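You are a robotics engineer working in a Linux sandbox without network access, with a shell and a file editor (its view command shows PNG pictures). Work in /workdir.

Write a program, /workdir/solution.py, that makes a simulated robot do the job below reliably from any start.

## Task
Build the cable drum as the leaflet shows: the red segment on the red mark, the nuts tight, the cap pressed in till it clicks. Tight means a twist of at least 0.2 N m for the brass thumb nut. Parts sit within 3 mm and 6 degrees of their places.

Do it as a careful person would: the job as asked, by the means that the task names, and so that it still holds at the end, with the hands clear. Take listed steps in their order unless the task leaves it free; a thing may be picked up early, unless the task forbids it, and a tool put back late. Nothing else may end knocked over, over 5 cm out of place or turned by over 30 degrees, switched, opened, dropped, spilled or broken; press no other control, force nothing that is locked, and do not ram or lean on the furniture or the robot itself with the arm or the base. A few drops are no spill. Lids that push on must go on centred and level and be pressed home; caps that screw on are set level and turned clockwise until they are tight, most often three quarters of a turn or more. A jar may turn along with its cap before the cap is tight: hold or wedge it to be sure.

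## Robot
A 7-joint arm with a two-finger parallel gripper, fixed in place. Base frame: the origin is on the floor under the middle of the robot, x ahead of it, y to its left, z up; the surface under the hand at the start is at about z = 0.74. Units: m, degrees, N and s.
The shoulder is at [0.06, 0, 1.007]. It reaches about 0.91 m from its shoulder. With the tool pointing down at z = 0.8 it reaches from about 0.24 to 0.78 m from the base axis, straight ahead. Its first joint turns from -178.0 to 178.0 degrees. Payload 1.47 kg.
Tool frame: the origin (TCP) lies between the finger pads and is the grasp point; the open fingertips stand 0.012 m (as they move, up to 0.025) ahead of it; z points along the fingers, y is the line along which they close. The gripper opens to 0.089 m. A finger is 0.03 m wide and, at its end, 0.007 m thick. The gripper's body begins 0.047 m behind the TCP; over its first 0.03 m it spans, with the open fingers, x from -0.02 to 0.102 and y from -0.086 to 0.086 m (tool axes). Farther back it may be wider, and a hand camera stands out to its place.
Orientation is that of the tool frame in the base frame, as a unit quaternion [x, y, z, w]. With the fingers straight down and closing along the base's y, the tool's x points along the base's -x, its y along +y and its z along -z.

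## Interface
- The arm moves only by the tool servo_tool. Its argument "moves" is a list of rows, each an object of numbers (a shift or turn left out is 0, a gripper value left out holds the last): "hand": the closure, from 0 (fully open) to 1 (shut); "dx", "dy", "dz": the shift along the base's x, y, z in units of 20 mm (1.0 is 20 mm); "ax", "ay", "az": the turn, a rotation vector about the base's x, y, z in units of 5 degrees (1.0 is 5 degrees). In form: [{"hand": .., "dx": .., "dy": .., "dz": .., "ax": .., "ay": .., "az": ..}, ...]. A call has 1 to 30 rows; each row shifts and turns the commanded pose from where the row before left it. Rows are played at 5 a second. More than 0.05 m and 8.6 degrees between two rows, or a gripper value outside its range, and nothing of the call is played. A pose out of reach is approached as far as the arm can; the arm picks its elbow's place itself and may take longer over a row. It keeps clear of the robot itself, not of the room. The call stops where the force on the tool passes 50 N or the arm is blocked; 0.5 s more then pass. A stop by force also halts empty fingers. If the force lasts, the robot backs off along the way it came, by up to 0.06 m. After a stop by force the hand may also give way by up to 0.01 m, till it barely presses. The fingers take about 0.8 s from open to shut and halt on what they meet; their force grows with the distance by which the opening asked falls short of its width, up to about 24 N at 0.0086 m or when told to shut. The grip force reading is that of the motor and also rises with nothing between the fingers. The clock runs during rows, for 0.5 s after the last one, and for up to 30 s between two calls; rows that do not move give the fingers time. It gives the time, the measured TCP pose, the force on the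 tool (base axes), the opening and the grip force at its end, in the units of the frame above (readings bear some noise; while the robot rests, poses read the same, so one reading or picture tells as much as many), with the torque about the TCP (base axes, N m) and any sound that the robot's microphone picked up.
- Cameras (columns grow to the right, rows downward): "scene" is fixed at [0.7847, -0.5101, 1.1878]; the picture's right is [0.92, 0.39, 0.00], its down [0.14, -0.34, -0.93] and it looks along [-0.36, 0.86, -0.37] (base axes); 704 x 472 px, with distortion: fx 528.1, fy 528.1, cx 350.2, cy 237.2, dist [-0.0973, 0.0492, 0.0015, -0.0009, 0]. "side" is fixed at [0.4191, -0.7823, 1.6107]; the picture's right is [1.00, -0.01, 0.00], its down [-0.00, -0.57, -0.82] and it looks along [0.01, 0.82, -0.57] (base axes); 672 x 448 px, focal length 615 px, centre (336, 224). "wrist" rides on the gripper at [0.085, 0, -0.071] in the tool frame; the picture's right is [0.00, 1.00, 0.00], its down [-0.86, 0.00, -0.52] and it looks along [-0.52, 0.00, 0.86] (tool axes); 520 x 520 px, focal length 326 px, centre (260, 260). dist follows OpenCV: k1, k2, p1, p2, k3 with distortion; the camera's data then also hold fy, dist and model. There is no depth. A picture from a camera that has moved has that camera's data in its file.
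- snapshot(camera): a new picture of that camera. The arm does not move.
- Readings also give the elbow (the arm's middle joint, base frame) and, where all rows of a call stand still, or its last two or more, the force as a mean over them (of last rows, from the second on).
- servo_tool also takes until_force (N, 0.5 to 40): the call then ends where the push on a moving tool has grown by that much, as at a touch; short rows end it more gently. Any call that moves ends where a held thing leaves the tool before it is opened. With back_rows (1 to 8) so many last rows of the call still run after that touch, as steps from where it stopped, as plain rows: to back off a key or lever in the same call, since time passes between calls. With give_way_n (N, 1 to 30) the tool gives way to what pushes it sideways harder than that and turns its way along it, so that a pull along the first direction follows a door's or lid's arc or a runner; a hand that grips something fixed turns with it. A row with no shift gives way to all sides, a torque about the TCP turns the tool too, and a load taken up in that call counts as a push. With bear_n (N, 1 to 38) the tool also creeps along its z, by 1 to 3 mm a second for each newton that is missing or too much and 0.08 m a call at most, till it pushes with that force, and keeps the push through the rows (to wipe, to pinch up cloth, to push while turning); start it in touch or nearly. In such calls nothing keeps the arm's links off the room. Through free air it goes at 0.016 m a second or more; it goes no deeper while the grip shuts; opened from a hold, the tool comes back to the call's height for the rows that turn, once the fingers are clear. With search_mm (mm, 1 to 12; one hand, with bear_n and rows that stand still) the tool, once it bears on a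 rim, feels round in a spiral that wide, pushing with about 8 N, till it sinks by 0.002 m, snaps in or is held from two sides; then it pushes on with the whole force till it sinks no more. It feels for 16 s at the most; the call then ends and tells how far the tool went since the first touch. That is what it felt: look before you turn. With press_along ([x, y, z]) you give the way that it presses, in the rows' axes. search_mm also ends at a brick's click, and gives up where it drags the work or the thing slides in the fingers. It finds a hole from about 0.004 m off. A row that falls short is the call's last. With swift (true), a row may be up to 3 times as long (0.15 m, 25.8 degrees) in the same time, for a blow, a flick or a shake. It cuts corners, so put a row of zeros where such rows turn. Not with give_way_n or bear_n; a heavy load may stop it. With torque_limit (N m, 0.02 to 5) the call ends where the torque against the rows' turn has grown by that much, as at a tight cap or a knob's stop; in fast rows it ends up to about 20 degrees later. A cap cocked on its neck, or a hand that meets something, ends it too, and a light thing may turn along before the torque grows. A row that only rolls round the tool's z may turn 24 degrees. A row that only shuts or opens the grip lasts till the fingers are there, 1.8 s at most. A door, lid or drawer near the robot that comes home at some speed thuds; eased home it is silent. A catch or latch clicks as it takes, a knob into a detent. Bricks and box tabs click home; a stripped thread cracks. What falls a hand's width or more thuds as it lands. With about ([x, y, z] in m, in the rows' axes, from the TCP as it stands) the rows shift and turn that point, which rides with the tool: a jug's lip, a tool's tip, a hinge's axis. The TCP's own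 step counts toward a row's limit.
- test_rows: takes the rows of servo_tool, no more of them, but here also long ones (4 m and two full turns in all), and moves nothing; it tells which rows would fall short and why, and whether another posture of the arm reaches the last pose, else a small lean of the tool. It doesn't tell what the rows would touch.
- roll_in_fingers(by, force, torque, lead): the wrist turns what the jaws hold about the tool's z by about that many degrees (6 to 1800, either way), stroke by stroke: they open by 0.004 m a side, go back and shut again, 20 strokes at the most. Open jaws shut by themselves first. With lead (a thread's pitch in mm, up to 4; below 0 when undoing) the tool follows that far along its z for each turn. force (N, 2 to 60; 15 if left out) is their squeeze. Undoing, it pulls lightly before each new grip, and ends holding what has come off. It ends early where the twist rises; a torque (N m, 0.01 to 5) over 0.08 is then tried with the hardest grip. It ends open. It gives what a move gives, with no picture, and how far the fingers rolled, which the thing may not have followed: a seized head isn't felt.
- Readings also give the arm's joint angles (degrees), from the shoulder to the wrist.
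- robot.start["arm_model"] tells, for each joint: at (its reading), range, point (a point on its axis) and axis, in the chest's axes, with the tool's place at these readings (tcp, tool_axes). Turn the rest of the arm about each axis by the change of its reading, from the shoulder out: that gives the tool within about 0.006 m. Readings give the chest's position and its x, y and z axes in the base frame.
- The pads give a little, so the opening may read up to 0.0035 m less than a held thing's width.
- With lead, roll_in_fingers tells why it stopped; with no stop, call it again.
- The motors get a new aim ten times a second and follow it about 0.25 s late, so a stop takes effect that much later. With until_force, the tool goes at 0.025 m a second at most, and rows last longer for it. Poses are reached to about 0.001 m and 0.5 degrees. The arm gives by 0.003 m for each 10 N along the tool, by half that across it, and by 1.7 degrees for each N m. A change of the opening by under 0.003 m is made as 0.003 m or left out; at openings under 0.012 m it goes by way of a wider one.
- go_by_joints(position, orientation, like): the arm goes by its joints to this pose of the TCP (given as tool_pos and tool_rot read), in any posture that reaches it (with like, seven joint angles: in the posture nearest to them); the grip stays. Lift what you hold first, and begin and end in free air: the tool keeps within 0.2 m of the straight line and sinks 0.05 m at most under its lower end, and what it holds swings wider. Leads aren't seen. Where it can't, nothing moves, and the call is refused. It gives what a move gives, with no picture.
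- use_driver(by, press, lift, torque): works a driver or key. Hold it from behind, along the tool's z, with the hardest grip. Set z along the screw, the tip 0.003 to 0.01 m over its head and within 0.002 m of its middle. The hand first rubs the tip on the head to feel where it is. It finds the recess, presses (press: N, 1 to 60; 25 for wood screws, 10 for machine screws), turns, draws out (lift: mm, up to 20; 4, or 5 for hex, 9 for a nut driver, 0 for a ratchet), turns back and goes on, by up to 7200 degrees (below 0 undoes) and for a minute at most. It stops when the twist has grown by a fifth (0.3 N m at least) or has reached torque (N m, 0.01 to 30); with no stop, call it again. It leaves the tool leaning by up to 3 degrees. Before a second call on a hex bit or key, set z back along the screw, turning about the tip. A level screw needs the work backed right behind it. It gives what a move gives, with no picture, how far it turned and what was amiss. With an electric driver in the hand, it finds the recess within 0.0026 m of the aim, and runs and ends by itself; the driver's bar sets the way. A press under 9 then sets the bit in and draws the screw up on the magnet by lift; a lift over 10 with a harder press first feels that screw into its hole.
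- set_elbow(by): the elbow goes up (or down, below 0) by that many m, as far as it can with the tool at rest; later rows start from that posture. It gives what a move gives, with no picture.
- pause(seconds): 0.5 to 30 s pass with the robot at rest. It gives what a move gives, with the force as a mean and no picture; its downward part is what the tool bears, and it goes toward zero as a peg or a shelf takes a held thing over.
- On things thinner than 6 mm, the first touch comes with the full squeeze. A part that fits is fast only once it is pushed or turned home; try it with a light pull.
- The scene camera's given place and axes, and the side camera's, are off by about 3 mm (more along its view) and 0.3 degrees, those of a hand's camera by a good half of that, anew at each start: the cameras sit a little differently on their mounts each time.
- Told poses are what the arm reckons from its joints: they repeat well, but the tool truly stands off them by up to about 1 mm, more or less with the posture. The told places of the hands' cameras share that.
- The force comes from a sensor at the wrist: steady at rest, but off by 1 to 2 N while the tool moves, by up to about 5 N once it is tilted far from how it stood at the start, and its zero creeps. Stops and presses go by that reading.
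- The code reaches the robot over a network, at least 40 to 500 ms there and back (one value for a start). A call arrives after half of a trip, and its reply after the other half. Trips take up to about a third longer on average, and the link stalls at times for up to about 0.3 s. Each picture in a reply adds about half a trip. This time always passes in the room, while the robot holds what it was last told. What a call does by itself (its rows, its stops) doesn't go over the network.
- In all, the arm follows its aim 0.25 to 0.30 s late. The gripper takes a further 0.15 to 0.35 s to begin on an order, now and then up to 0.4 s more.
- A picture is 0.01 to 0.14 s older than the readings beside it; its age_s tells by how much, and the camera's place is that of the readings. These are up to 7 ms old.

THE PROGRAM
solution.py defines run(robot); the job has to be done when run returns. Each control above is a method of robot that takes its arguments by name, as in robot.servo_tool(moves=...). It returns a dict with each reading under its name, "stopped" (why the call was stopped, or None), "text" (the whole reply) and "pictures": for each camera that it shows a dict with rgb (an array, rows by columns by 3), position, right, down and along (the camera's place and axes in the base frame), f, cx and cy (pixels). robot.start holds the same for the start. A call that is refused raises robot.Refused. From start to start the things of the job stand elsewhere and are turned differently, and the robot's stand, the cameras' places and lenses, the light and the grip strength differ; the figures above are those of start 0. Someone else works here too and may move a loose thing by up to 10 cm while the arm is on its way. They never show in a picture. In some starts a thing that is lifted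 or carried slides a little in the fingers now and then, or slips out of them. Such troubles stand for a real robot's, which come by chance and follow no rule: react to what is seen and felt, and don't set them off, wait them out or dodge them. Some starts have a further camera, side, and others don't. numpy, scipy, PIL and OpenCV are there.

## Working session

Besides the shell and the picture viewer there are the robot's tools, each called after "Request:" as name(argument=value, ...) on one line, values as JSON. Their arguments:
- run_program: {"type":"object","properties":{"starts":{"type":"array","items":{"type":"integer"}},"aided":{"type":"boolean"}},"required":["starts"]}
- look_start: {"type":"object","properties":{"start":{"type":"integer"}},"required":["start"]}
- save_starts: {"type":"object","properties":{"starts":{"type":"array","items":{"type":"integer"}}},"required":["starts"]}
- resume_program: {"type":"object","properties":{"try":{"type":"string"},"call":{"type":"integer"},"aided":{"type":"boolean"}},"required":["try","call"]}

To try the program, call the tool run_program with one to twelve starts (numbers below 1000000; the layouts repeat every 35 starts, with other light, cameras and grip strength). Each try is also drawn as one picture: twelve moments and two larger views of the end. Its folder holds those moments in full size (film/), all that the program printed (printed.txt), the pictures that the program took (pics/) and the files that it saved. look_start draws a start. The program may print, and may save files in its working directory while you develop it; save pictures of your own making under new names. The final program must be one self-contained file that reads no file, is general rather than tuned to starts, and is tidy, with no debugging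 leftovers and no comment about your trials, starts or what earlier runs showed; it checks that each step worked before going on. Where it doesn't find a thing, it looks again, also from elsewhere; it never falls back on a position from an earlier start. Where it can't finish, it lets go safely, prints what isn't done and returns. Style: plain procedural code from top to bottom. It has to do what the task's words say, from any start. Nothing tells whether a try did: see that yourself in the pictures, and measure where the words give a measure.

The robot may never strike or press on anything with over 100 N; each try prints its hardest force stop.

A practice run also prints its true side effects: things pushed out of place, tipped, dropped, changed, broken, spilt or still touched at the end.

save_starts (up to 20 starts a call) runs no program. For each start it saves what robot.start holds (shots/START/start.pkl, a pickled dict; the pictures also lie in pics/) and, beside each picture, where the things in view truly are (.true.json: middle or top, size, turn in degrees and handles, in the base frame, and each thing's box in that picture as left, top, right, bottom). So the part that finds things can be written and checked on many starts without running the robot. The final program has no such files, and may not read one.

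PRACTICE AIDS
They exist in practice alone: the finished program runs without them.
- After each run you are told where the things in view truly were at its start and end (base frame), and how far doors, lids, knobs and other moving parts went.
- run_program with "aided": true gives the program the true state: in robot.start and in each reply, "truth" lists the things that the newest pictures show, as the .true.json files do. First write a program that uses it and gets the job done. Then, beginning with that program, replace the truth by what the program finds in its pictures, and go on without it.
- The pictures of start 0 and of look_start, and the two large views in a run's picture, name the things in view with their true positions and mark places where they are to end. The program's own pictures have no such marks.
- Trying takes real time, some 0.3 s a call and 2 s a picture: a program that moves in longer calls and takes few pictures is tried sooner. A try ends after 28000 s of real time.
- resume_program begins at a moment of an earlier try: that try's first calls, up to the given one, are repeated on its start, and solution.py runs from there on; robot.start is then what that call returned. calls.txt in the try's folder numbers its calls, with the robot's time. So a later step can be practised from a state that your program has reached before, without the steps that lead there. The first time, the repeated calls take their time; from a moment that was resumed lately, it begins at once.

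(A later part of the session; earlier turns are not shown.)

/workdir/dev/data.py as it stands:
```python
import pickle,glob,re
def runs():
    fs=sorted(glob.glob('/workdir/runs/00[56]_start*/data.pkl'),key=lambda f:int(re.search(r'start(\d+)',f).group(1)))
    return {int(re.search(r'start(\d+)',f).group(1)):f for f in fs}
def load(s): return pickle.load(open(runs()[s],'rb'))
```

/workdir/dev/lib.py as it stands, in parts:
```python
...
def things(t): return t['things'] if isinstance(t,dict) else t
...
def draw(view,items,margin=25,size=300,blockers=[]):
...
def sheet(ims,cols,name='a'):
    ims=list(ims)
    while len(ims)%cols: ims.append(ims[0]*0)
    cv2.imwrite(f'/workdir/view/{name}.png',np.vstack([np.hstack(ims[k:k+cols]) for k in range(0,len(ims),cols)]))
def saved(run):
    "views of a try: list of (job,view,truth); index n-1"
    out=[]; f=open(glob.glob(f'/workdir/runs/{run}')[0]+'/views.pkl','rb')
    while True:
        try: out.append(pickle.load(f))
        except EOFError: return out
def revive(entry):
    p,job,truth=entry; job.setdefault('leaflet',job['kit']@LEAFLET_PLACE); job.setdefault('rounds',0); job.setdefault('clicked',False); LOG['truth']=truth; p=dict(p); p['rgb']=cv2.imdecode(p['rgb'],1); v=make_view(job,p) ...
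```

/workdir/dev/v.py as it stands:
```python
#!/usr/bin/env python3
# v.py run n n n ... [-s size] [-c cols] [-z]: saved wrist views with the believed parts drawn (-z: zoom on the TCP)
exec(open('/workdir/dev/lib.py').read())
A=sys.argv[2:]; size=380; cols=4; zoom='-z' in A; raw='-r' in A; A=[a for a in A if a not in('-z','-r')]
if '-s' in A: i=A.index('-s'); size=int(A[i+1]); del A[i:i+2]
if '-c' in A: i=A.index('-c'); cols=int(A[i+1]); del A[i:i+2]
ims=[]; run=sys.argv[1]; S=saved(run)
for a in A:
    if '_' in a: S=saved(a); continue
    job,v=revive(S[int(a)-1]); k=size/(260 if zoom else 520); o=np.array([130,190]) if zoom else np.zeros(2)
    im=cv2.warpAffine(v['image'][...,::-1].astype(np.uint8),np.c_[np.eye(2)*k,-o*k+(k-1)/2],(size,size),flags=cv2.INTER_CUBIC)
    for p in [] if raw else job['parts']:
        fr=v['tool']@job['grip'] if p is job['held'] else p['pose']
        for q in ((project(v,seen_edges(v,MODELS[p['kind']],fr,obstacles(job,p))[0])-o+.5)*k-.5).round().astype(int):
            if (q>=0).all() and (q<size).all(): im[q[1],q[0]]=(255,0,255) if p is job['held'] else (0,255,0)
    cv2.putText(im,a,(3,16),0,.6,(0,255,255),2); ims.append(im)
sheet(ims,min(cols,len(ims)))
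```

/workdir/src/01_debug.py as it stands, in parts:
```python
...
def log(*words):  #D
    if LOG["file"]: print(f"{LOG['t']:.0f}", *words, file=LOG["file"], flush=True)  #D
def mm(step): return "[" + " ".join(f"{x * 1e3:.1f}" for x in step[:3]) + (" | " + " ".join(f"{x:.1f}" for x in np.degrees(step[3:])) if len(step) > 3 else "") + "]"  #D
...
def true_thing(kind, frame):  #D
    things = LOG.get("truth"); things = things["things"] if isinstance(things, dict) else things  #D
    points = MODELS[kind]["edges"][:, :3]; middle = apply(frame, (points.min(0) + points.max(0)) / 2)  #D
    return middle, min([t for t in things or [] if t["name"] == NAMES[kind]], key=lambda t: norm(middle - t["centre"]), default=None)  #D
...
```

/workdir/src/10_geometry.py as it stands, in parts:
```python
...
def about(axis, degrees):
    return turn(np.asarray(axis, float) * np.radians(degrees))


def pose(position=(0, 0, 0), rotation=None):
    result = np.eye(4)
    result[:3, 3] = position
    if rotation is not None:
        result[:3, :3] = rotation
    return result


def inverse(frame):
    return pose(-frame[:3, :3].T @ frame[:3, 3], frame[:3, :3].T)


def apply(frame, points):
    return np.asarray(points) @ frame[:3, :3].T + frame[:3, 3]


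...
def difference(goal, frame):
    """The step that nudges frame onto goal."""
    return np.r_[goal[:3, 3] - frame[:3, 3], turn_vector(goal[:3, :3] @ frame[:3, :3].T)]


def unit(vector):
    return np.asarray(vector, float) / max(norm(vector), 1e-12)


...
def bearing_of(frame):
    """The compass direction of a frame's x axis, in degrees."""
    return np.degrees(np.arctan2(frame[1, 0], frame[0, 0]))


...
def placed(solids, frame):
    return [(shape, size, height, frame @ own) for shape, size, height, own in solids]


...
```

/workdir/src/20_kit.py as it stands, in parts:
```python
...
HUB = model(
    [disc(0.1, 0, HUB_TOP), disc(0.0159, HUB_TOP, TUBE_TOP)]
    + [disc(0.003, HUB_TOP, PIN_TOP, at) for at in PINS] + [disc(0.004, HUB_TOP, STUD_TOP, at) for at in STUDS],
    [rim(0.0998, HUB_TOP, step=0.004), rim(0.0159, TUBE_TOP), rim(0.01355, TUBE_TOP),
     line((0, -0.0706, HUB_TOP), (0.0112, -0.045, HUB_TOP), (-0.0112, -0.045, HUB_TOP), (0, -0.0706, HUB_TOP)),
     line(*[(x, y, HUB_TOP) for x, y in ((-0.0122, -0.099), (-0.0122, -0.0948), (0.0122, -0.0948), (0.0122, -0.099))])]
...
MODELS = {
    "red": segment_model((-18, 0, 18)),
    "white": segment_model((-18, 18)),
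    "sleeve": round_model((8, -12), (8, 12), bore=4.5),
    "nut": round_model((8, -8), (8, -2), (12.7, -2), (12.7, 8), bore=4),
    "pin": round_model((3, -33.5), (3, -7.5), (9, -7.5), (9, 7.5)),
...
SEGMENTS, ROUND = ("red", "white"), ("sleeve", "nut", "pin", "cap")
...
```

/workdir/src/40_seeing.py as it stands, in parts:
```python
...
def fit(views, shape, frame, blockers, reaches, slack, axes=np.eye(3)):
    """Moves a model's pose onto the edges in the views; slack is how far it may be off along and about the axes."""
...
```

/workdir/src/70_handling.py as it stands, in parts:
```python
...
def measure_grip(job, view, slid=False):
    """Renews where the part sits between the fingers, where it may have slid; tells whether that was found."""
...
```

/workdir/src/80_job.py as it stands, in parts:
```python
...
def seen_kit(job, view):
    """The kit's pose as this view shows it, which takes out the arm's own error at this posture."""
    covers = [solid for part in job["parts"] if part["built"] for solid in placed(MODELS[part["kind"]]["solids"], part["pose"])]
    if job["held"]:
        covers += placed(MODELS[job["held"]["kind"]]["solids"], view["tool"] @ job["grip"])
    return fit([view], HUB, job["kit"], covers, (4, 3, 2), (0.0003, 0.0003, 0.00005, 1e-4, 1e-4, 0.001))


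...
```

```bash
cd /workdir; N=34 python3 dev/r.py 017 17 18 | cut -c1-200
```

```text
== 17 The drum is built. t 2429
 66 found white 0.76 [-190.4 50.3 12.0] tilt 0 yaw 178 TRUTH [1.6 -1.8 1.1] tilt 0 vs 0
 66 found white 0.65 [-352.5 122.8 -1.0] tilt 0 yaw -174 TRUTH [2.0 -1.9 1.1] tilt 0 vs 0
 66 found nut 0.69 [125.5 -198.5 -4.9] tilt 0 yaw 45 TRUTH [0.4 -0.5 1.1] tilt 180 vs 0
 66 found sleeve 0.65 [-371.7 -125.7 12.1] tilt 0 yaw 45 TRUTH [1.7 -0.6 2.1] tilt 0 vs 0
2:white 228 slid 35 0.62 [1.3 -0.0 1.5 | 0.2 0.4 -0.1] 
3:white 270 slid 40 0.71 [0.0 -0.0 1.5 | 0.1 0.2 0.1] 
4:white 321 lowered [0.7 0.1 0.4 | -0.1 -0.0 -0.2] [-1.0, -0.7, 4.3]
5:white 334 plan None
5:white 334 aside plan (15.29, 'w24 t38 c12.7 g48 tip[ 0. 0. -18.]', '[-276.0 -11.0 12.0] tilt 0 yaw 65')
5:white 358 grip 51 0.25 [0.2 1.4 0.0 | -0.0 -0.0 0.1] TRUTH [4.6 -0.7 -1.3] tilt 13 vs 1
5:white 376 inspect white [52, 53] 0.65 [-401.4 -34.4 -1.0] tilt 0 yaw -99 moved [0.3 -0.1 -0.1] 
7:sleeve 461 inspect sleeve [62, 63] 0.66 [-371.6 -125.7 12.1] tilt 0 yaw 45 moved [0.1 -0.1 -0.0] TRUTH [1.7 -0.6 2.1] tilt 0 vs 0
7:sleeve 467 last look 64 0.69 [0.0 -0.2 -0.0 | 0.0 0.0 0.0] TRUTH [1.7 -0.6 2.1] tilt 0 vs 0
8:sleeve 534 lowered [0.4 0.4 45.1 | -0.2 -0.1 0.1] [0.2, -0.3, 0.5]
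8:sleeve 539 lowered [-0.1 0.4 44.8 | -0.2 -0.0 0.0] [0.1, -0.5, 0.6]
8:sleeve 544 lowered [0.8 0.7 45.3 | -0.2 0.1 0.1] [0.1, -0.4, 0.8]
8:sleeve 545 slid 74 0.68 [-0.2 0.3 0.7 | -0.0 0.2 0.0] TRUTH [0.1 -0.9 -2.7] tilt 0 vs 0
8:sleeve 549 lowered [0.9 0.5 44.5 | 0.0 -0.0 -0.0] [0.1, -0.4, 0.6]
8:sleeve 551 grip 75 0.67 [-0.0 -0.0 -0.0 | -0.0 0.0 0.0] TRUTH [0.4 -0.9 -2.8] tilt 1 vs 0
8:sleeve 554 lowered [0.4 -0.4 44.7 | 0.2 0.1 0.0] [0.2, -0.1, 0.5]
8:sleeve 560 lowered [0.6 0.4 44.5 | 0.1 -0.2 -0.1] [0.2, -0.3, 0.7]
8:sleeve 561 grip 77 0.68 [-0.3 -0.0 -0.0 | -0.0 0.0 0.0] TRUTH [0.3 -1.0 -3.0] tilt 1 vs 0
8:sleeve 585 inspect sleeve [79, 80] 0.51 [-70.5 -186.5 -5.0] tilt 90 yaw -178 moved [0.3 -0.3 0.0] 
8:sleeve 612 slid 82 0.53 [0.3 0.1 2.3 | -0.0 -0.1 0.2] TRUTH [1.1 -1.0 -3.3] tilt 0 vs 1
8:sleeve 618 lowered [-0.4 1.8 -1.7 | -0.1 0.0 -0.3] [3.0, 1.4, 2.2]
9:sleeve 646 inspect sleeve [86, 87] 0.65 [-181.9 -131.2 12.0] tilt 0 yaw 45 moved [-2.0 1.1 0.1] TRUTH [1.0 -0.9 2.2] tilt 0 vs 0
9:sleeve 654 last look 88 0.76 [0.0 -0.3 -0.0 | -0.0 -0.0 0.0] TRUTH [0.9 -0.9 2.2] tilt 0 vs 0
9:sleeve 671 grip 90 0.59 [0.2 0.4 0.0 | 0.0 -0.0 0.0] TRUTH [2.0 1.7 -2.1] tilt 1 vs 0
9:sleeve 675 lowered [0.9 0.2 44.7 | -0.1 -0.1 -0.0] [0.6, 0.1, 1.1]
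9:sleeve 680 lowered [-0.1 -0.1 44.0 | -0.1 -0.1 0.0] [0.3, 0.0, 0.5]
9:sleeve 689 lowered [-0.1 -0.2 -1.0 | -0.1 0.0 0.0] [0.3, 0.1, 1.7]
11:nut 744 plan None
11:nut 744 aside plan None
11:nut 744 aside plan (4.41, 'w25 t120 c0.9 g16', '[-180.0 -131.0 14.1] tilt 102 yaw -155')
... 172 more
== 18 Not done, still to be built in: brass thumb nut, brass thumb nut, brass thumb nut, anchor  t 1381
 57 found pin 0.77 [335.1 -137.1 39.5] tilt 0 yaw 45 TRUTH [0.1 -0.3 -3.1] tilt 0 vs 0
3:white 242 grip 40 0.2 [0.5 0.6 0.0 | 0.0 -0.1 0.1] TRUTH [1.3 0.8 4.3] tilt 1 vs 0
3:white 242 slid 40 0.69 [3.0 0.3 2.4 | 0.2 0.5 -0.9] TRUTH [-1.7 0.5 1.9] tilt 1 vs 0
5:white 323 grip 51 0.35 [0.0 0.2 -0.0 | 0.0 -0.2 0.0] TRUTH [-2.8 0.5 2.7] tilt 0 vs 0
5:white 323 slid 51 0.72 [-3.4 0.2 2.1 | 0.0 0.2 1.9] 
6:white 342 plan None
6:white 342 aside plan None
6:white 342 aside plan (12.79, 'w24 t0 c8.2 g16 tip[-18. 0. 0.]', '[-264.0 -47.0 16.3] tilt 40 yaw 125')
6:white 362 grip 57 0.11 [0.4 0.2 0.0 | 0.0 -0.1 -0.0] TRUTH [0.1 -1.2 3.1] tilt 158 vs 40
6:white 376 inspect white [58, 59] 0.78 [-263.8 -46.7 14.4] tilt 1 yaw 122 moved [-0.5 -0.4 -2.2] 
9:sleeve 517 call 247 F [0.4, 0.6, 0.0] {'stopped': 'row 9: the held thing left the tool', 'heard': 'thud'}
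9:sleeve 517 travel failed True [89.9 46.1 -8.8 | -88.1 17.4 45.1] [18.9, -5.1, 32.8, 143.9, -22.8, 25.1, 18.5] [ 67. 55. 0. 70. -51. 106. -43.]
9:sleeve 517 carry failed False
9:sleeve 517 DROPPED [-74.2 -138.5 124.5] tilt 159 yaw 100
9:sleeve 526 found sleeve 0.66 [-75.0 -122.1 12.1] tilt 0 yaw 45 
9:sleeve 535 inspect sleeve [78, 79] 0.62 [-74.7 -122.2 12.2] tilt 0 yaw 45 moved [0.1 -0.2 0.2] 
9:sleeve 558 lowered [1.0 -0.8 44.8 | -0.0 0.1 -0.0] [-0.3, 0.6, 0.7]
9:sleeve 563 lowered [1.5 1.0 45.1 | 0.2 -0.4 0.0] [0.3, 0.3, 0.4]
9:sleeve 567 lowered [0.2 0.8 44.5 | -0.4 -0.4 -0.2] [-0.3, -0.1, 0.1]
9:sleeve 568 slid 85 0.54 [-0.3 0.4 -0.0 | 0.0 -0.1 0.0] 
9:sleeve 575 lowered [0.1 -0.1 -1.0 | 0.1 0.2 -0.0] [-0.5, -0.2, 2.4]
11:nut 1144 inspect nut [96, 97] 0.63 [56.9 -174.6 -0.9] tilt 64 yaw 4 moved [0.0 0.1 -1.1] 
11:nut 1144 plan None
11:nut 1144 aside plan (1.45, 'w25 t-60 c0.3 g16', '[-324.0 -131.0 9.5] tilt 12 yaw -135')
11:nut 1188 inspect nut [100, 101] 0.68 [-164.8 -161.4 8.1] tilt 0 yaw 45 moved [-0.6 0.5 -0.0] 
11:nut 1188 plan None
11:nut 1188 aside plan (0.05, 'w25 t0 c0.0 g16', '[-180.0 -131.0 8.0] tilt 0 yaw 45')
11:nut 1224 inspect nut [104, 105] 0.67 [-326.4 -131.9 8.4] tilt 0 yaw 45 moved [-2.8 0.7 -2.0] 
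11:nut 1224 plan None
11:nut 1224 aside plan (0.12, 'w25 t0 c0.0 g16', '[-276.0 -131.0 8.0] tilt 0 yaw 45')
11:nut 1251 inspect nut [108, 109] 0.68 [-180.4 -131.6 8.4] tilt 0 yaw 45 moved [-0.4 0.4 0.2] 
11:nut 1251 plan None
11:nut 1251 aside plan (0.04, 'w25 t0 c0.0 g16', '[-180.0 -131.0 8.0] tilt 0 yaw 45')
11:nut 1282 inspect nut [112, 113] 0.69 [-276.6 -130.4 8.2] tilt 0 yaw 45 moved [0.2 -0.1 -0.1] 
... 11 more
```

```bash
cd /workdir && for r in 016_start3 016_start13 016_start18 017_start17 017_start18 017_start16 017_start27; do echo $r $(stat -c '%y' runs/$r/log.txt runs/$r/film.png runs/$r/views.pkl | cut -c12-19) $(ls runs/$r/pics | wc -l) $(ls -tr --full-time runs/$r/pics | sed -n '2p;$p' | cut -c40-62) $(grep STEP runs/$r/log.txt | tail -1); done; ls runs/017_start17; head -3 runs/017_start17/calls.txt | cut -c1-300; nproc; uptime
```

```text
016_start3 09:55:11 00:00:00 09:55:09 332 -01 00:00:00.000000000 -01 00:00:00.000000000 1463 STEP pin 137
016_start13 09:20:06 00:00:00 09:20:06 190 -01 00:00:00.000000000 -01 00:00:00.000000000 423 STEP sleeve 46
016_start18 09:16:26 00:00:00 09:16:25 156 -01 00:00:00.000000000 -01 00:00:00.000000000 285 STEP white 37
017_start17 11:37:40 00:00:00 11:37:40 506 -01 00:00:00.000000000 -01 00:00:00.000000000 2377 STEP cap 143
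017_start18 11:05:48 00:00:00 11:05:48 260 -01 00:00:00.000000000 -01 00:00:00.000000000 616 STEP nut 77
017_start16 11:46:32 00:00:00 11:46:32 224 -01 00:00:00.000000000 -01 00:00:00.000000000 1938 STEP cap 83
017_start27 11:07:57 00:00:00 11:07:57 244 -01 00:00:00.000000000 -01 00:00:00.000000000 1432 STEP cap 96
calls.txt
film
film.png
log.txt
pics
printed.txt
solution.py
views.pkl
1 6.7 s servo_tool
2 7.0 s snapshot
3 11.6 s servo_tool
2
 11:50:27 up  8:37,  0 users,  load average: 0.00, 0.00, 0.00
```

```bash
cd /workdir && grep -v " seed " runs/017_start18/log.txt | awk '/STEP nut/{f=1} f' | head -24 | cut -c1-260
```

```text
616 STEP nut 77
624  inspect nut [92, 93] 0.67 [-29.6 -147.0 8.2] tilt 0 yaw 45 moved [-0.2 -0.3 -0.4] 
624  plan (1.24, 'w25 t0 c0.5 g16', '[-27.0 46.8 98.0] tilt 180 yaw 75')
629  last look 94 0.77 [-0.3 -0.2 0.0 | 0.0 0.0 0.0] 
635  gripped 0.0252 [-0.0 0.2 -0.1 | 0.0 -0.2 0.0] [-0.1, 0.1, 0.3]
641   grip 95 0.73 [-0.5 0.2 -0.0 | 0.0 -0.1 -0.0] 
644       call 323   F [-0.2, 0.3, 0.3] {'stopped': 'row 11: touch'}
644   lowered [-0.0 -0.0 5.7 | 0.1 -0.3 -0.1] [-0.2, 0.3, 0.3]
707       call 324 roll_in_fingers {'by': 1800, 'force': 20, 'torque': 0.3, 'lead': 1.25} F [-0.1, 0.4, -0.2] {'fingers rolled': 1010.0, 'strokes': 7}
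771       call 327 roll_in_fingers {'by': 1800, 'force': 20, 'torque': 0.3, 'lead': 1.25} F [-0.3, 0.8, 0.2] {'fingers rolled': 910.0, 'strokes': 6}
854       call 330 roll_in_fingers {'by': 1800, 'force': 20, 'torque': 0.3, 'lead': 1.25} F [-0.6, 0.4, 0.0] {'fingers rolled': 543.0, 'strokes': 9}
923       call 333 roll_in_fingers {'by': 1800, 'force': 20, 'torque': 0.3, 'lead': 1.25} F [-0.4, 0.2, 0.0] {'fingers rolled': 780.0, 'strokes': 8}
986       call 336 roll_in_fingers {'by': 1800, 'force': 20, 'torque': 0.3, 'lead': 1.25} F [-0.4, 0.4, 0.4] {'fingers rolled': 476.0, 'strokes': 6}
1053       call 339 roll_in_fingers {'by': 1800, 'force': 20, 'torque': 0.3, 'lead': 1.25} F [0.0, 0.3, -0.3] {'fingers rolled': 409.0, 'strokes': 8}
1124       call 342 roll_in_fingers {'by': 1800, 'force': 20, 'torque': 0.3, 'lead': 1.25} F [-0.4, 0.1, -0.3] {'fingers rolled': 564.0, 'strokes': 8}
1144  inspect nut [96, 97] 0.63 [56.9 -174.6 -0.9] tilt 64 yaw 4 moved [0.0 0.1 -1.1] 
1144  plan None
1144  aside plan (1.45, 'w25 t-60 c0.3 g16', '[-324.0 -131.0 9.5] tilt 12 yaw -135')
1154  last look 98 0.48 [-0.0 -0.2 0.0 | 0.0 -0.0 -0.0] 
1159  gripped 0.0247 [-0.0 0.2 -1.0 | -0.1 0.2 0.3] [0.2, 0.0, -0.2]
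1166   grip 99 0.61 [0.1 0.1 -0.0 | -0.0 -0.1 0.0] 
1185       call 371 go_by_joints  F [-0.4, -0.1, -0.4] {}
1188  inspect nut [100, 101] 0.68 [-164.8 -161.4 8.1] tilt 0 yaw 45 moved [-0.6 0.5 -0.0] 
1188  plan None
```

```bash
cd /workdir && for r in 017_start16 017_start17 017_start27 016_start3; do echo == $r; grep "roll_in\|finished" runs/$r/log.txt | sed "s/call .* roll_in_fingers {'by': 1800, 'force': 20, 'torque': 0.3, 'lead': 1.25}//; s/'fingers rolled': //; s/'strokes': //; s/  */ /g" | cut -c1-150; done; python3 - <<'EOF'
exec(open('/workdir/dev/lib.py').read())
for r in '017_start16 017_start17 017_start18 017_start27 016_start3'.split():
    print(r,max(e[1]['reading']['grasp_force'] for e in saved(r)[:40]))
EOF
```

```text
== 017_start16
690 F [0.3, 0.2, 0.2] {970.0, 6}
754 F [0.1, 0.3, 0.3] {910.0, 6}
835 F [0.0, 0.6, 0.2] {844.0, 7}
914 F [-0.1, 0.7, 0.3] {'stopped': 'the twist at the wrist rose to the torque asked for', 744.0, 8}
921 finished [-0.13, 0.0, 0.19] 20.5 TRUTH [1.1 -0.8 21.4] tilt 0 vs 0
1025 F [0.5, 0.1, 0.2] {1110.0, 7}
1089 F [0.9, -0.1, 0.3] {900.0, 6}
1165 F [0.7, 0.0, 0.0] {674.0, 8}
1228 F [0.8, 0.3, -0.1] {820.0, 6}
1298 F [0.4, 0.2, 0.2] {900.0, 6}
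1370 F [0.7, -0.2, 0.2] {900.0, 6}
1452 F [0.7, -0.1, 0.1] {'stopped': 'it turns too hard, or the strokes slip, at about 0.23 N m', 824.0, 7}
1458 finished [0.04, 0.15, 0.19] 21.2 TRUTH [-0.2 -1.4 21.4] tilt 0 vs 0
1615 F [1.4, -0.3, -0.1] {1180.0, 7}
1681 F [1.7, -0.1, 0.0] {900.0, 6}
1755 F [1.3, 0.1, -0.5] {474.0, 8}
1817 F [1.4, 0.0, -0.3] {840.0, 6}
1884 F [1.6, 0.1, -0.3] {'stopped': 'the twist at the wrist rose to the torque asked for', 666.0, 6}
1890 finished [0.0, 0.18, 0.21] 21.4 TRUTH [1.2 -0.6 21.4] tilt 0 vs 0
== 017_start17
879 F [0.1, 0.2, 0.8] {970.0, 6}
944 F [0.1, 0.0, 0.6] {900.0, 6}
994 F [0.2, 0.4, 0.7] {'stopped': 'the twist at the wrist rose to the torque asked for', 282.0, 5}
1001 finished [0.01, -0.08, 0.34] 27.6 TRUTH [0.6 -1.9 23.2] tilt 0 vs 0
1110 F [0.9, -1.3, 0.6] {1130.0, 7}
1174 F [-0.1, 0.5, 0.7] {900.0, 6}
1235 F [0.1, 0.3, 0.5] {'stopped': 'the twist at the wrist rose to the torque asked for', 270.0, 7}
1242 finished [-0.06, 0.08, 0.32] 27.7 TRUTH [0.2 -1.7 24.2] tilt 0 vs 0
1418 F [0.4, 0.5, 0.8] {1090.0, 7}
1483 F [0.3, 0.3, 1.1] {930.0, 6}
1549 F [0.4, 0.5, 0.8] {'stopped': 'the twist at the wrist rose to the torque asked for', 291.0, 7}
1556 finished [-0.07, -0.08, 0.32] 28.3 TRUTH [0.6 -0.6 23.2] tilt 0 vs 0
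== 017_start27
702 F [0.6, 0.4, -0.2] {990.0, 7}
768 F [0.5, 0.2, -0.2] {900.0, 6}
807 F [0.2, 0.4, -0.5] {'stopped': 'the twist at the wrist rose to the torque asked for', 281.0, 4}
814 finished [-0.1, 0.03, 0.37] 27.8 TRUTH [0.3 -0.5 22.4] tilt 0 vs 0
923 F [0.0, 0.6, -0.9] {1150.0, 7}
987 F [0.6, 0.4, -0.6] {900.0, 6}
1024 F [0.3, 0.7, -0.6] {'stopped': 'the twist at the wrist rose to the torque asked for', 107.0, 4}
1031 finished [-0.07, 0.04, 0.31] 28.4 TRUTH [0.4 -0.0 21.4] tilt 0 vs 0
1142 F [0.4, 0.5, -0.8] {1110.0, 7}
1209 F [0.1, 0.7, -0.8] {900.0, 6}
1247 F [0.2, 0.4, -0.6] {'stopped': 'the twist at the wrist rose to the torque asked for', 131.0, 4}
1254 finished [-0.02, 0.01, 0.14] 28.1 TRUTH [0.7 -0.6 21.4] tilt 0 vs 0
== 016_start3
831 F [0.0, 0.8, -0.1] {1000.0, 7}
895 F [0.2, 0.9, 0.0] {880.0, 6}
936 F [0.1, 0.9, -0.3] {'stopped': 'the twist at the wrist rose to the torque asked for', 330.0, 4}
942 finished [-0.16, 0.09, 0.23] 27.4 TRUTH [0.1 -1.1 22.3] tilt 0 vs 0
1040 F [-0.2, 0.9, -0.3] {980.0, 6}
1105 F [0.2, 0.6, -0.2] {900.0, 6}
1177 F [0.1, 0.8, -0.4] {'stopped': 'the twist at the wrist rose to the torque asked for', 459.0, 8}
1184 finished [-0.13, -0.02, 0.23] 28.4 TRUTH [-0.1 -0.7 22.3] tilt 1 vs 0
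1284 F [0.0, 0.8, -0.3] {1080.0, 7}
1347 F [0.1, 0.9, -0.3] {900.0, 6}
1422 F [0.1, 0.8, -0.2] {478.0, 8}
1453 F [0.1, 0.8, -0.3] {'stopped': 'the twist at the wrist rose to the torque asked for', 263.0, 4}
1459 finished [-0.05, 0.04, 0.2] 27.5 TRUTH [0.2 1.0 22.3] tilt 0 vs 0
017_start16 21.4
017_start17 28.1
017_start18 25.2
017_start27 28.4
016_start3 28.5
```

```bash
cd /workdir && grep -v " seed \|call \|last look\|gripped" runs/017_start17/log.txt | awk '/STEP nut/{f=1} f' | sed 's/  */ /g' | cut -c1-150 | awk 'NR<=75' | grep -v "plan None\|finished"
```

```text
732 STEP nut 85
744 inspect nut [99, 100] 0.65 [125.0 -198.4 -4.8] tilt 180 yaw 45 moved [-0.3 0.5 0.1] 
744 aside plan (4.41, 'w25 t120 c0.9 g16', '[-180.0 -131.0 14.1] tilt 102 yaw -155')
773 grip 102 0.51 [-0.4 0.0 -0.0 | -0.0 -0.1 0.0] 
792 inspect nut [103, 104] 0.65 [184.6 -138.3 8.3] tilt 0 yaw 45 moved [0.0 0.1 0.1] 
792 plan (1.31, 'w25 t0 c0.0 g16', '[-27.0 46.8 94.0] tilt 180 yaw 135')
812 grip 106 0.72 [-0.2 0.0 -0.0 | -0.0 -0.1 0.0] 
816 lowered [-0.1 0.1 6.0 | 0.0 0.1 0.0] [0.2, -0.1, 0.9]
1005 seated [107] 0.76 [0.8 -0.3 -0.0 | 0.0 0.0 0.0] 
1005 STEP nut 94
1018 inspect nut [108, 109] 0.66 [64.3 -138.0 8.4] tilt 0 yaw 45 moved [-0.4 0.6 -0.1] 
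1018 plan (0.04, 'w25 t0 c0.0 g16', '[54.0 -0.0 94.0] tilt 180 yaw 150')
1038 grip 111 0.72 [-0.3 -0.4 -0.0 | -0.0 -0.1 0.0] TRUTH [-1.5 -0.3 -2.0] tilt 0 vs 0
1043 lowered [-0.2 -0.5 5.8 | 0.0 -0.2 -0.1] [0.1, 0.6, 0.9]
1246 seated [112] 0.75 [-0.0 0.4 -0.0 | -0.0 -0.0 0.0] 
1246 STEP nut 96
1256 inspect nut [113, 114] 0.42 [-199.0 -142.0 20.3] tilt 1 yaw 1 moved [-21.5 5.7 5.4] TRUTH [-0.3 -0.3 -11.1] tilt 0 vs 1
1256 plan (0.09, 'w25 t0 c0.0 g16', '[-27.0 -46.8 94.0] tilt 180 yaw 120')
1313 found nut 0.59 [-199.7 -142.1 8.2] tilt 0 yaw 45 
1328 inspect nut [127, 128] 0.68 [-200.8 -142.3 8.5] tilt 0 yaw 45 moved [-0.9 0.6 0.2] 
1328 plan (0.09, 'w25 t0 c0.0 g16', '[-27.0 -46.8 94.0] tilt 180 yaw 120')
1348 grip 130 0.74 [-0.7 -0.0 -0.1 | 0.0 -0.2 -0.0] 
1353 lowered [-0.3 -0.9 5.9 | -0.0 -0.2 -0.0] [0.5, 0.7, 1.5]
1559 seated [131] 0.75 [-1.0 1.1 -0.1 | -0.0 -0.0 -0.0] 
1559 STEP pin 103
1577 inspect pin [132, 133] 0.75 [272.9 -137.8 33.5] tilt 0 yaw 45 moved [-0.0 -0.3 -0.1] 
1577 plan (0.38, 'w18 t0 c0.1 g16', '[0.0 -83.0 94.6] tilt 180 yaw 150')
1597 grip 135 0.26 [-0.3 -0.1 0.0 | -0.0 0.0 0.0] 
1597 slid 135 0.41 [-1.6 0.0 1.1 | -0.0 7.8 0.0] TRUTH [0.9 0.3 -2.8] tilt 0 vs 8
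1599 grip 136 0.35 [0.2 0.2 0.0 | 0.0 0.1 -0.0] TRUTH [1.2 0.5 -2.8] tilt 8 vs 0
1604 lowered [-0.0 -0.2 16.3 | 0.3 -0.0 0.1] [0.3, -0.2, 1.0]
1605 grip 137 0.35 [0.2 -0.0 0.0 | -0.0 0.0 0.0] TRUTH [0.9 0.9 -2.5] tilt 8 vs 0
1610 lowered [0.5 -0.7 8.4 | -0.2 -0.2 -0.0] [0.9, 0.4, 1.5]
1612 grip 138 0.37 [-0.4 -0.2 -0.0 | 0.0 0.0 -0.0] TRUTH [1.3 0.2 -2.3] tilt 7 vs 0
1617 lowered [-0.1 0.1 7.5 | -0.2 -0.2 -0.0] [0.4, 0.5, 0.9]
1619 grip 139 0.35 [0.2 -0.1 0.0 | -0.0 0.0 0.0] TRUTH [1.3 -0.2 -2.2] tilt 7 vs 0
1624 lowered [0.1 -0.1 7.2 | -0.2 -0.1 0.5] [0.8, 0.6, 1.2]
1626 grip 140 0.37 [-0.2 -0.1 -0.0 | -0.0 -0.0 0.0] TRUTH [1.4 0.6 -3.2] tilt 7 vs 0
1626 slid 140 0.38 [-0.5 -0.1 0.3 | -0.1 -0.0 0.0] TRUTH [1.9 0.7 -3.4] tilt 7 vs 0
1631 lowered [-0.2 0.3 6.7 | -0.3 -0.1 -0.1] [0.5, 0.7, 1.2]
1633 grip 141 0.36 [0.3 0.5 0.0 | -0.0 0.0 0.0] TRUTH [1.0 0.8 -2.6] tilt 7 vs 0
1638 lowered [0.1 0.0 6.9 | -0.3 0.4 0.1] [0.7, 0.3, 1.3]
1640 grip 142 0.38 [-0.4 -0.3 -0.0 | 0.0 0.0 -0.0] TRUTH [1.3 0.5 -2.6] tilt 6 vs 0
1645 lowered [-0.3 0.0 6.3 | 0.1 -0.2 -0.0] [0.7, 0.7, 0.8]
1647 grip 143 0.37 [0.2 0.3 0.0 | -0.0 0.0 0.0] TRUTH [1.7 0.4 -3.2] tilt 6 vs 0
1653 grip 144 0.31 [-0.2 -0.6 -0.0 | 0.0 -0.0 -0.0] TRUTH [0.7 1.5 -3.1] tilt 54 vs 60
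1675 inspect pin [145, 146] 0.54 [-168.1 -66.4 9.0] tilt 90 yaw -5 moved [-5.9 -4.9 -11.0] TRUTH [0.6 -2.5 2.2] tilt 91 vs 90
1675 plan (2.47, 'w18 t-70 c0.3 g16', '[21.0 -88.6 91.4] tilt 110 yaw -15')
1700 grip 148 0.6 [-1.3 0.1 -0.0 | -0.0 -0.0 0.0] TRUTH [-0.2 0.5 -3.3] tilt 1 vs 0
1704 lowered [-0.2 0.0 13.7 | 0.3 -0.1 -0.0] [2.0, -0.7, 2.2]
1706 grip 149 0.6 [0.3 -0.3 0.0 | -0.0 -0.1 0.0] TRUTH [0.7 0.3 -3.5] tilt 2 vs 0
1710 lowered [-0.1 0.5 13.3 | 0.1 -0.0 0.1] [2.1, -0.4, 2.1]
1711 grip 150 0.6 [-0.1 -0.1 0.0 | -0.0 -0.0 0.0] TRUTH [0.4 0.2 -3.6] tilt 2 vs 0
1715 lowered [-0.1 0.3 13.5 | 0.3 -0.1 -0.0] [2.2, -0.7, 2.4]
1717 grip 151 0.61 [0.3 0.5 0.0 | -0.0 -0.1 0.0] TRUTH [0.9 0.8 -3.4] tilt 2 vs 0
1721 lowered [0.2 0.4 13.0 | 0.0 -0.0 0.0] [2.3, -0.7, 2.1]
1722 grip 152 0.62 [-0.3 -0.3 -0.0 | 0.0 -0.0 -0.0] TRUTH [0.3 -0.5 -4.0] tilt 2 vs 0
1722 slid 152 0.63 [-1.0 -0.3 0.8 | -0.0 -0.1 0.0] TRUTH [1.3 -0.2 -4.8] tilt 2 vs 0
1726 lowered [0.8 0.2 13.6 | 0.4 0.1 0.1] [2.3, -0.5, 2.1]
1727 grip 153 0.63 [0.1 -0.1 0.0 | -0.0 -0.0 0.0] TRUTH [1.9 0.0 -4.5] tilt 2 vs 0
1731 lowered [0.3 0.7 13.6 | -0.0 -0.4 0.2] [2.3, -0.5, 2.1]
1732 grip 154 0.64 [0.2 0.2 0.0 | -0.0 -0.0 0.0] TRUTH [1.6 0.3 -3.6] tilt 2 vs 0
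1736 lowered [0.2 0.8 13.6 | 0.1 -0.3 -0.1] [2.1, -0.3, 2.2]
1738 grip 155 0.63 [-0.2 -0.1 -0.0 | -0.0 -0.0 0.0] TRUTH [1.4 -0.0 -3.7] tilt 2 vs 0
1746 grip 156 0.55 [0.3 -0.3 0.0 | 0.0 0.1 -0.0] TRUTH [1.2 2.1 -2.7] tilt 92 vs 90
1762 inspect pin [157, 158] 0.55 [-169.3 -57.7 9.5] tilt 91 yaw -6 moved [0.1 1.8 0.9] TRUTH [0.2 -2.4 1.5] tilt 91 vs 91
1762 plan (2.42, 'w18 t-70 c0.3 g16', '[21.0 -88.6 91.4] tilt 110 yaw -15')
1786 grip 160 0.6 [-0.3 -0.1 0.0 | 0.0 -0.1 -0.0] 
1790 lowered [-0.1 0.1 12.4 | -0.0 0.1 -0.0] [1.9, -0.7, 2.4]
1791 grip 161 0.59 [-0.2 0.0 0.0 | 0.0 -0.1 -0.0] 
```

```bash
cd /workdir && cat > /tmp/t.py <<'EOF'
exec(open('/workdir/dev/lib.py').read())
for r in '017_start16 017_start17 017_start18 017_start27'.split():
    S=saved(r); last=None; out=[]
    for n,(p,job,tr) in enumerate(S):
        h=[t for t in things(tr) if t['name']=='drum hub']
        if h:
            k=(tuple(h[0]['centre']),h[0]['yaw'])
            if k!=last: out.append(f"{n+1}:b{sum(q['built'] for q in job['parts'])}:{k}"); last=k
    print(r,' '.join(out)[:500], bearing_of(job['kit']), job['kit'][:3,3], mm(difference(job['mount'],np.eye(4))))
EOF
python3 /tmp/t.py; python3 dev/v.py 017_start17 71 75 135 137 148 150 -s 420 -c 3 -z
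```

```text
017_start16 1:b0:((0.542, 0.422, 0.798), -45.0) 33:b2:((0.543, 0.422, 0.798), -45.0) 43:b4:((0.542, 0.422, 0.798), -45.0) 77:b9:((0.543, 0.422, 0.798), -45.0) 82:b10:((0.542, 0.422, 0.798), -45.0) 87:b11:((0.543, 0.422, 0.798), -46.0) -44.98412464672199 [0.542 0.423 0.753] [-2.2 1.4 1.4 | 0.0 0.3 -0.2]
017_start17 1:b0:((0.613, 0.351, 0.798), -45.0) 131:b12:((0.613, 0.351, 0.798), -46.0) 150:b13:((0.613, 0.352, 0.798), -46.0) -44.82625723734819 [0.613 0.353 0.752] [-0.5 -0.0 2.7 | -0.2 0.3 -0.3]
017_start18 1:b0:((0.507, 0.387, 0.798), -45.0) 105:b10:((0.507, 0.387, 0.798), -46.0) -45.14037074574103 [0.507 0.386 0.752] [-1.6 0.5 0.2 | -0.0 -0.1 0.1]
017_start27 1:b0:((0.578, 0.245, 0.798), -45.0) -45.23717419125106 [0.578 0.245 0.753] [-2.2 1.0 2.3 | 0.1 -0.0 -0.0]
```

View /workdir/view/a.png

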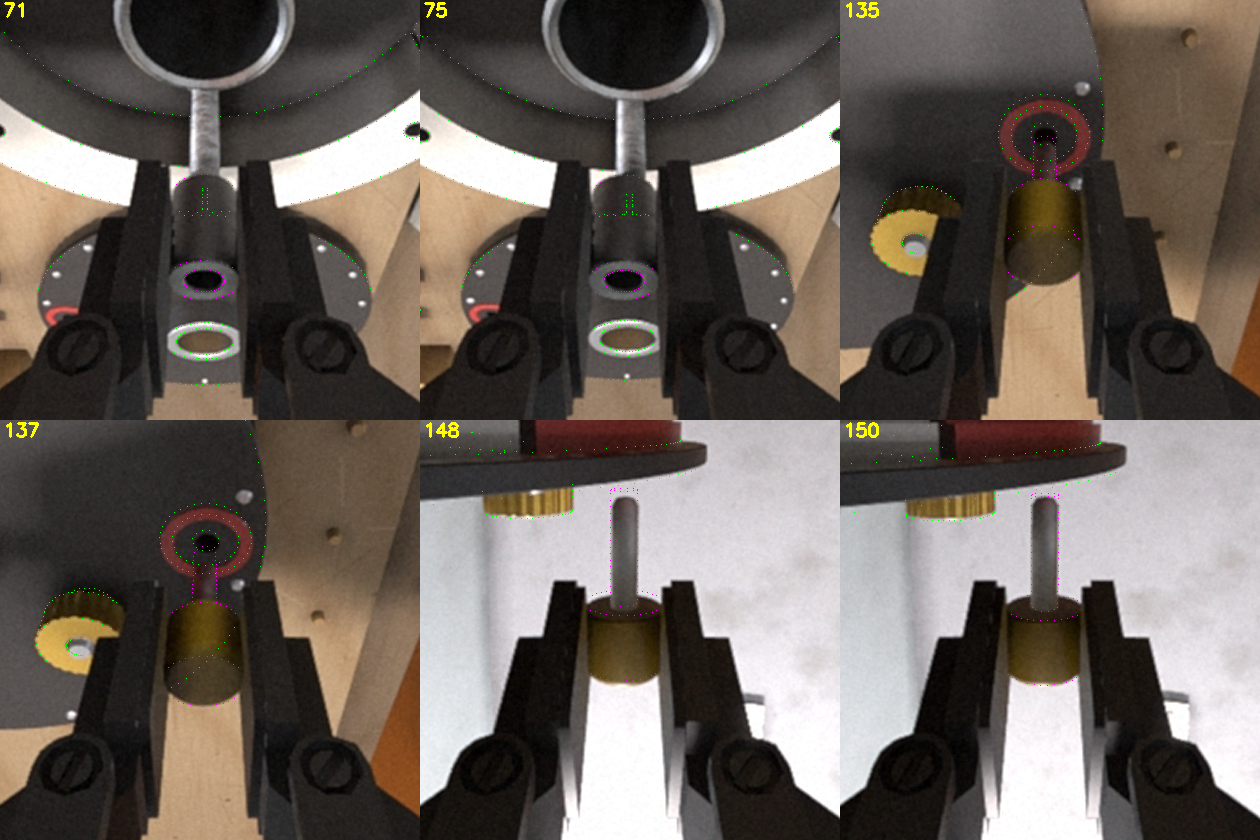

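```bash
cd /workdir && cat > dev/t_aim.py <<'EOF'
# aiming error (true minus believed, held part's bottom relative to the hub) in heading axes, over saved views
exec(open('/workdir/dev/lib.py').read())
def cases(runs):
    for r in runs:
        L=open(f'/workdir/runs/{r}/log.txt').read().split('\n'); S=saved(r); n=None; first=True
        for l in L:
            w=l.split()
            if len(w)<3: continue
            if w[1]=='gripped': first=True
            if w[1]=='grip': n=int(w[2])
            if w[1]=='lowered' and n and first:
                first=False; yield r,n,float(w[4]),S[n-1]
def error(job,v,kit,grip):
    kind=job['held']['kind']; fr=v['tool']@grip; middle,t=true_thing(kind,fr)
    hub=[h for h in v['truth'] if h['name']=='drum hub']
    if t is None or not hub: return None
    c=np.array(hub[0]['centre']); c[0]=.5425+.035355*round((c[0]-.5425)/.035355); c[1]=.3513+.035355*round((c[1]-.3513)/.035355); c[2]=.7532
    local=apply(inverse(kit),middle); true=apply(inverse(pose(c,about(Z,-45))),t['centre'])
    y=v['tool'][:3,1]@kit[:3,:3]; x=unit(np.cross(Z,y)); A=np.c_[x,unit(np.cross(Z,x)),Z]
    return (true-local)@A*1e3
if __name__=='__main__':
  rows={}
  for r,n,z,e in cases('016_start3 016_start13 017_start16 017_start17 017_start18 017_start27'.split()):
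    job,v=revive(e); kind=job['held']['kind']; prior=job['grip']; measure_grip(job,v); g=job['grip']
    covers=[s for p in job['parts'] if p['built'] for s in placed(MODELS[p['kind']]['solids'],p['pose'])]+placed(MODELS[kind]['solids'],v['tool']@g)
    k1=seen_kit(job,v); k2=fit([v],HUB,job['kit'],covers,(4,3,2),(.001,.001,.001,1e-4,1e-4,.01))
    E=[error(job,v,k,gg) for k,gg in ((job['kit'],prior),(k1,g),(k2,g))]
    if E[0] is None: continue
    rows.setdefault(kind if kind not in SEGMENTS else 'seg',[]).append(np.concatenate(E))
    if kind in('sleeve','pin'): print(r[-2:],n,kind,f"tilt {np.degrees(np.arcsin(v['tool'][2,0])):.0f} z {z}",*[x.round(1) for x in E],mm(difference(k2,job['kit']))[:16])
  for k,R in rows.items(): print(k,len(R),'median',np.median(R,0).round(1),'sd',np.std(R,0).round(1))
EOF
python3 dev/t_aim.py
```

```text
Traceback (most recent call last):
  File "/workdir/dev/t_aim.py", line 24, in <module>
    job,v=revive(e); kind=job['held']['kind']; prior=job['grip']; measure_grip(job,v); g=job['grip']
                                                                  ~~~~~~~~~~~~^^^^^^^
  File "/workdir/src/70_handling.py", line 93, in measure_grip
    log("  grip", view["n"], round(score, 2), mm(difference(inverse(tool) @ frame, job["grip"])), off(kind, expected, axes))  #D
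                  ~~~~^^^^^
KeyError: 'n'
```

```bash
cd /workdir && sed -i "s/v=make_view(job,p); v\['truth'\]/v=make_view(job,p); v['n']=0; v['truth']/" dev/lib.py && python3 dev/t_aim.py
```

```text
t3 52 sleeve tilt -10 z 20.9 [ 0.9 -0.3  0.8] [ 1.5 -0.2  0.6] [ 1.5 -0.2  0.8] [-0.3 -0.1 0.2 |
t3 61 sleeve tilt 70 z -1.7 [-1.1 -0.6 -0.6] [-0.7 -0.3 -0.1] [-0.7 -0.3 -0. ] [-0.3 -0.1 0.1 |
t3 107 sleeve tilt -60 z -2.3 [ 1.1 -0.  -0.8] [ 0.7  0.  -0.1] [0.9 0.1 0.2] [-0.1 -0.0 0.3 |
13 55 sleeve tilt 10 z -0.7 [ 0.8 -0.1 -0. ] [ 0.4  0.3 -0. ] [0.5 0.3 0.6] [-0.2 0.1 0.6 | 
13 87 sleeve tilt -70 z 22.3 [ 1.7 -0.5 -2.2] [ 1.4  0.  -1. ] [ 1.7 -0.1 -0.9] [-0.3 -0.4 0.1 |
16 59 sleeve tilt 10 z 44.1 [ 0.8  0.3 -0. ] [-0.  -0.1 -0.1] [-0.  -0.2 -0.1] [0.2 -0.1 0.0 | 
16 65 sleeve tilt 10 z -0.0 [-0.1 -0.1  0.2] [ 0.3 -0.2  0.3] [ 0.4 -0.3  0.9] [0.1 -0.1 0.7 | 
16 70 sleeve tilt 10 z 44.1 [-0.   0.7  0.2] [ 0.8 -0.   0.2] [ 0.8 -0.1 -0.2] [0.2 -0.5 -0.4 |
16 100 pin tilt 0 z 23.8 [0.4 0.3 0.7] [ 0.6 -0.1  0.7] [0.2 0.2 0.5] [0.2 -0.3 -0.2 |
17 65 sleeve tilt 10 z -0.7 [ 0.4  0.1 -0.2] [ 0.5 -0.2 -0.2] [ 0.5 -0.3  0.4] [0.3 -0.1 0.7 | 
17 70 sleeve tilt -10 z 45.1 [2.3 0.  0.4] [2.4 0.1 0.3] [2.4 0.1 0.3] [-0.0 -0.1 -0.1 
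17 82 sleeve tilt -70 z -1.7 [-0.1  0.3 -2.3] [ 2.   0.3 -1.3] [ 2.6  0.1 -1.1] [-0.1 -0.5 0.2 |
17 89 sleeve tilt 10 z 44.4 [-0.3  0.5  0. ] [0.5 0.2 0.1] [ 0.5  0.2 -0.2] [0.0 0.1 -0.3 | 
17 136 pin tilt -8 z 16.3 [0.4 0.  1.2] [-0.3  0.3  1.3] [-0.4  0.1  1.7] [-0.4 0.2 0.5 | 
17 148 pin tilt -70 z 13.7 [ 1.8 -0.3 -0.1] [ 2.  -0.2 -1.3] [ 2.8 -0.7 -0.7] [-0.1 -0.8 0.6 |
17 160 pin tilt -70 z 12.4 [ 0.3  0.4 -0.4] [ 0.5  0.1 -0.6] [ 1.1 -0.3 -0.3] [-0.1 -0.9 0.3 |
17 172 pin tilt -70 z 12.8 [0.4 0.9 0.2] [0.5 0.5 0.2] [1.3 0.1 0.5] [0.1 -1.0 0.3 | 
17 184 pin tilt -70 z 12.4 [ 0.4 -0.  -0.3] [ 0.4 -0.2  0. ] [ 1.1 -0.6  0.3] [-0.1 -1.0 0.3 |
17 196 pin tilt -70 z 12.5 [ 1.9  0.2 -0.6] [ 1.8 -0.3 -0.4] [ 2.6 -0.7  0. ] [-0.1 -0.9 0.4 |
17 208 pin tilt -70 z 13.0 [ 1.  -0.1 -1.3] [ 0.8 -0.2 -0.8] [ 1.1 -0.5 -0.2] [-0.3 -0.5 0.5 |
17 220 pin tilt -70 z 12.6 [0.5 0.5 0.5] [ 0.7 -0.2  0.1] [ 1.4 -0.5  0.4] [0.1 -0.8 0.3 | 
17 232 pin tilt -70 z 13.1 [ 1.  -0.1  0.8] [ 1.3 -0.4 -0.1] [ 2.2 -0.8  0.3] [0.1 -1.0 0.4 | 
17 244 pin tilt -70 z -2.9 [-0.6  0.2 -0.3] [-0.7 -0.1 -0. ] [ 0.2 -0.6  0.5] [-0.0 -1.0 0.5 |
18 66 sleeve tilt 10 z -0.8 [ 0.6 -0.2  0.9] [ 0.4 -0.   0.9] [ 0.6 -0.   1.4] [-0.0 0.1 0.6 | 
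18 71 sleeve tilt -10 z -0.6 [0.6 0.5 0.4] [1.1 0.4 0.3] [1.1 0.3 0.5] [0.1 0.1 0.2 | -
18 81 sleeve tilt 10 z 44.3 [ 0.2 -0.2  0.7] [ 0.9 -0.   0.8] [ 1.  -0.1  0.8] [0.3 -0.2 0.1 | 
27 54 sleeve tilt 10 z 43.9 [0.1 0.6 0.6] [0.8 0.6 0.7] [0.8 0.7 0.9] [-0.1 0.1 0.1 | 
27 62 sleeve tilt -70 z -2.0 [ 0.2 -1.1 -1.1] [ 0.3 -0.9 -0.4] [ 0.8 -0.8 -0.3] [1.0 -0.6 0.0 | 
27 69 sleeve tilt 60 z -1.5 [ 0.5  1.2 -0.3] [-0.1  0.7 -0.6] [-0.1  0.6 -0.7] [0.5 -0.2 -0.2 |
27 99 pin tilt -70 z 12.7 [ 1.7 -0.3 -0.4] [ 1.6 -0.4  0.2] [ 2.1 -0.6 -0. ] [0.2 -0.7 -0.2 |
27 111 pin tilt -70 z -2.3 [ 0.2 -0.7  0.5] [ 0.3 -0.9  0.2] [ 0.8 -1.2 -0.1] [0.1 -0.7 -0.3 |
seg 36 median [ 0.   0.1 -1.2 -0.2  0.  -1.  -0.2  0.  -0.7] sd [0.7 0.4 1.1 0.6 0.4 0.7 0.6 0.3 0.7]
sleeve 18 median [ 0.5 -0.   0.   0.6  0.   0.   0.8 -0.1  0.3] sd [0.7 0.5 0.9 0.7 0.4 0.6 0.8 0.3 0.7]
cheek 5 median [-0.   0.1 -2.4  0.1 -0.1 -2.5  0.1 -0.1 -2.5] sd [0.3 0.4 0.2 0.3 0.5 0.3 0.3 0.5 0.3]
nut 13 median [ 0.1  0.1  0.   0.3 -0.2 -0.   0.4 -0.1  0.2] sd [0.5 0.4 0.3 0.4 0.3 0.3 0.4 0.3 0.4]
pin 13 median [ 0.4  0.  -0.1  0.6 -0.2  0.   1.1 -0.6  0.3] sd [0.7 0.4 0.7 0.8 0.3 0.6 0.9 0.4 0.6]
cap 3 median [ 0.3 -0.4  0.1  0.5 -0.5  0.1  0.6 -0.4  0. ] sd [0.4 0.3 0.5 0.4 0.2 0.5 0.6 0.2 0.6]
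```

```bash
cd /workdir && cat > /tmp/t.py <<'EOF'
exec(open('/workdir/dev/lib.py').read())
ims=[]
for r,ns in (('017_start17',(147,148,135)),('017_start27',(95,98,99)),('017_start16',(99,100))):
    S=saved(r)
    for n in ns:
        job,v=revive(S[n-1]); p=[p for p in job['parts'] if p['kind']=='pin'][0]; fr=v['tool']@job['grip'] if job['held'] is p else p['pose']
        fr=fit([v],MODELS['pin'],fr,[],(4,3,2),(.001,.001,.001,.01,.01,.01))
        v['image']=np.clip(255*(v['image']/255)**.6,0,255); ims.append(draw(v,[(MODELS['pin'],fr)],10,330))
print([t for t in v['truth'] if 'pin' in t['name']])
sheet(ims,4)
EOF
python3 /tmp/t.py
```

```text
[{'name': 'anchor pin', 'centre': [0.484, 0.363, 0.843], 'size': [0.018, 0.018, 0.041], 'yaw': -45.0, 'tilt': 0, 'foot_top_z': [0.822, 0.863]}]
```

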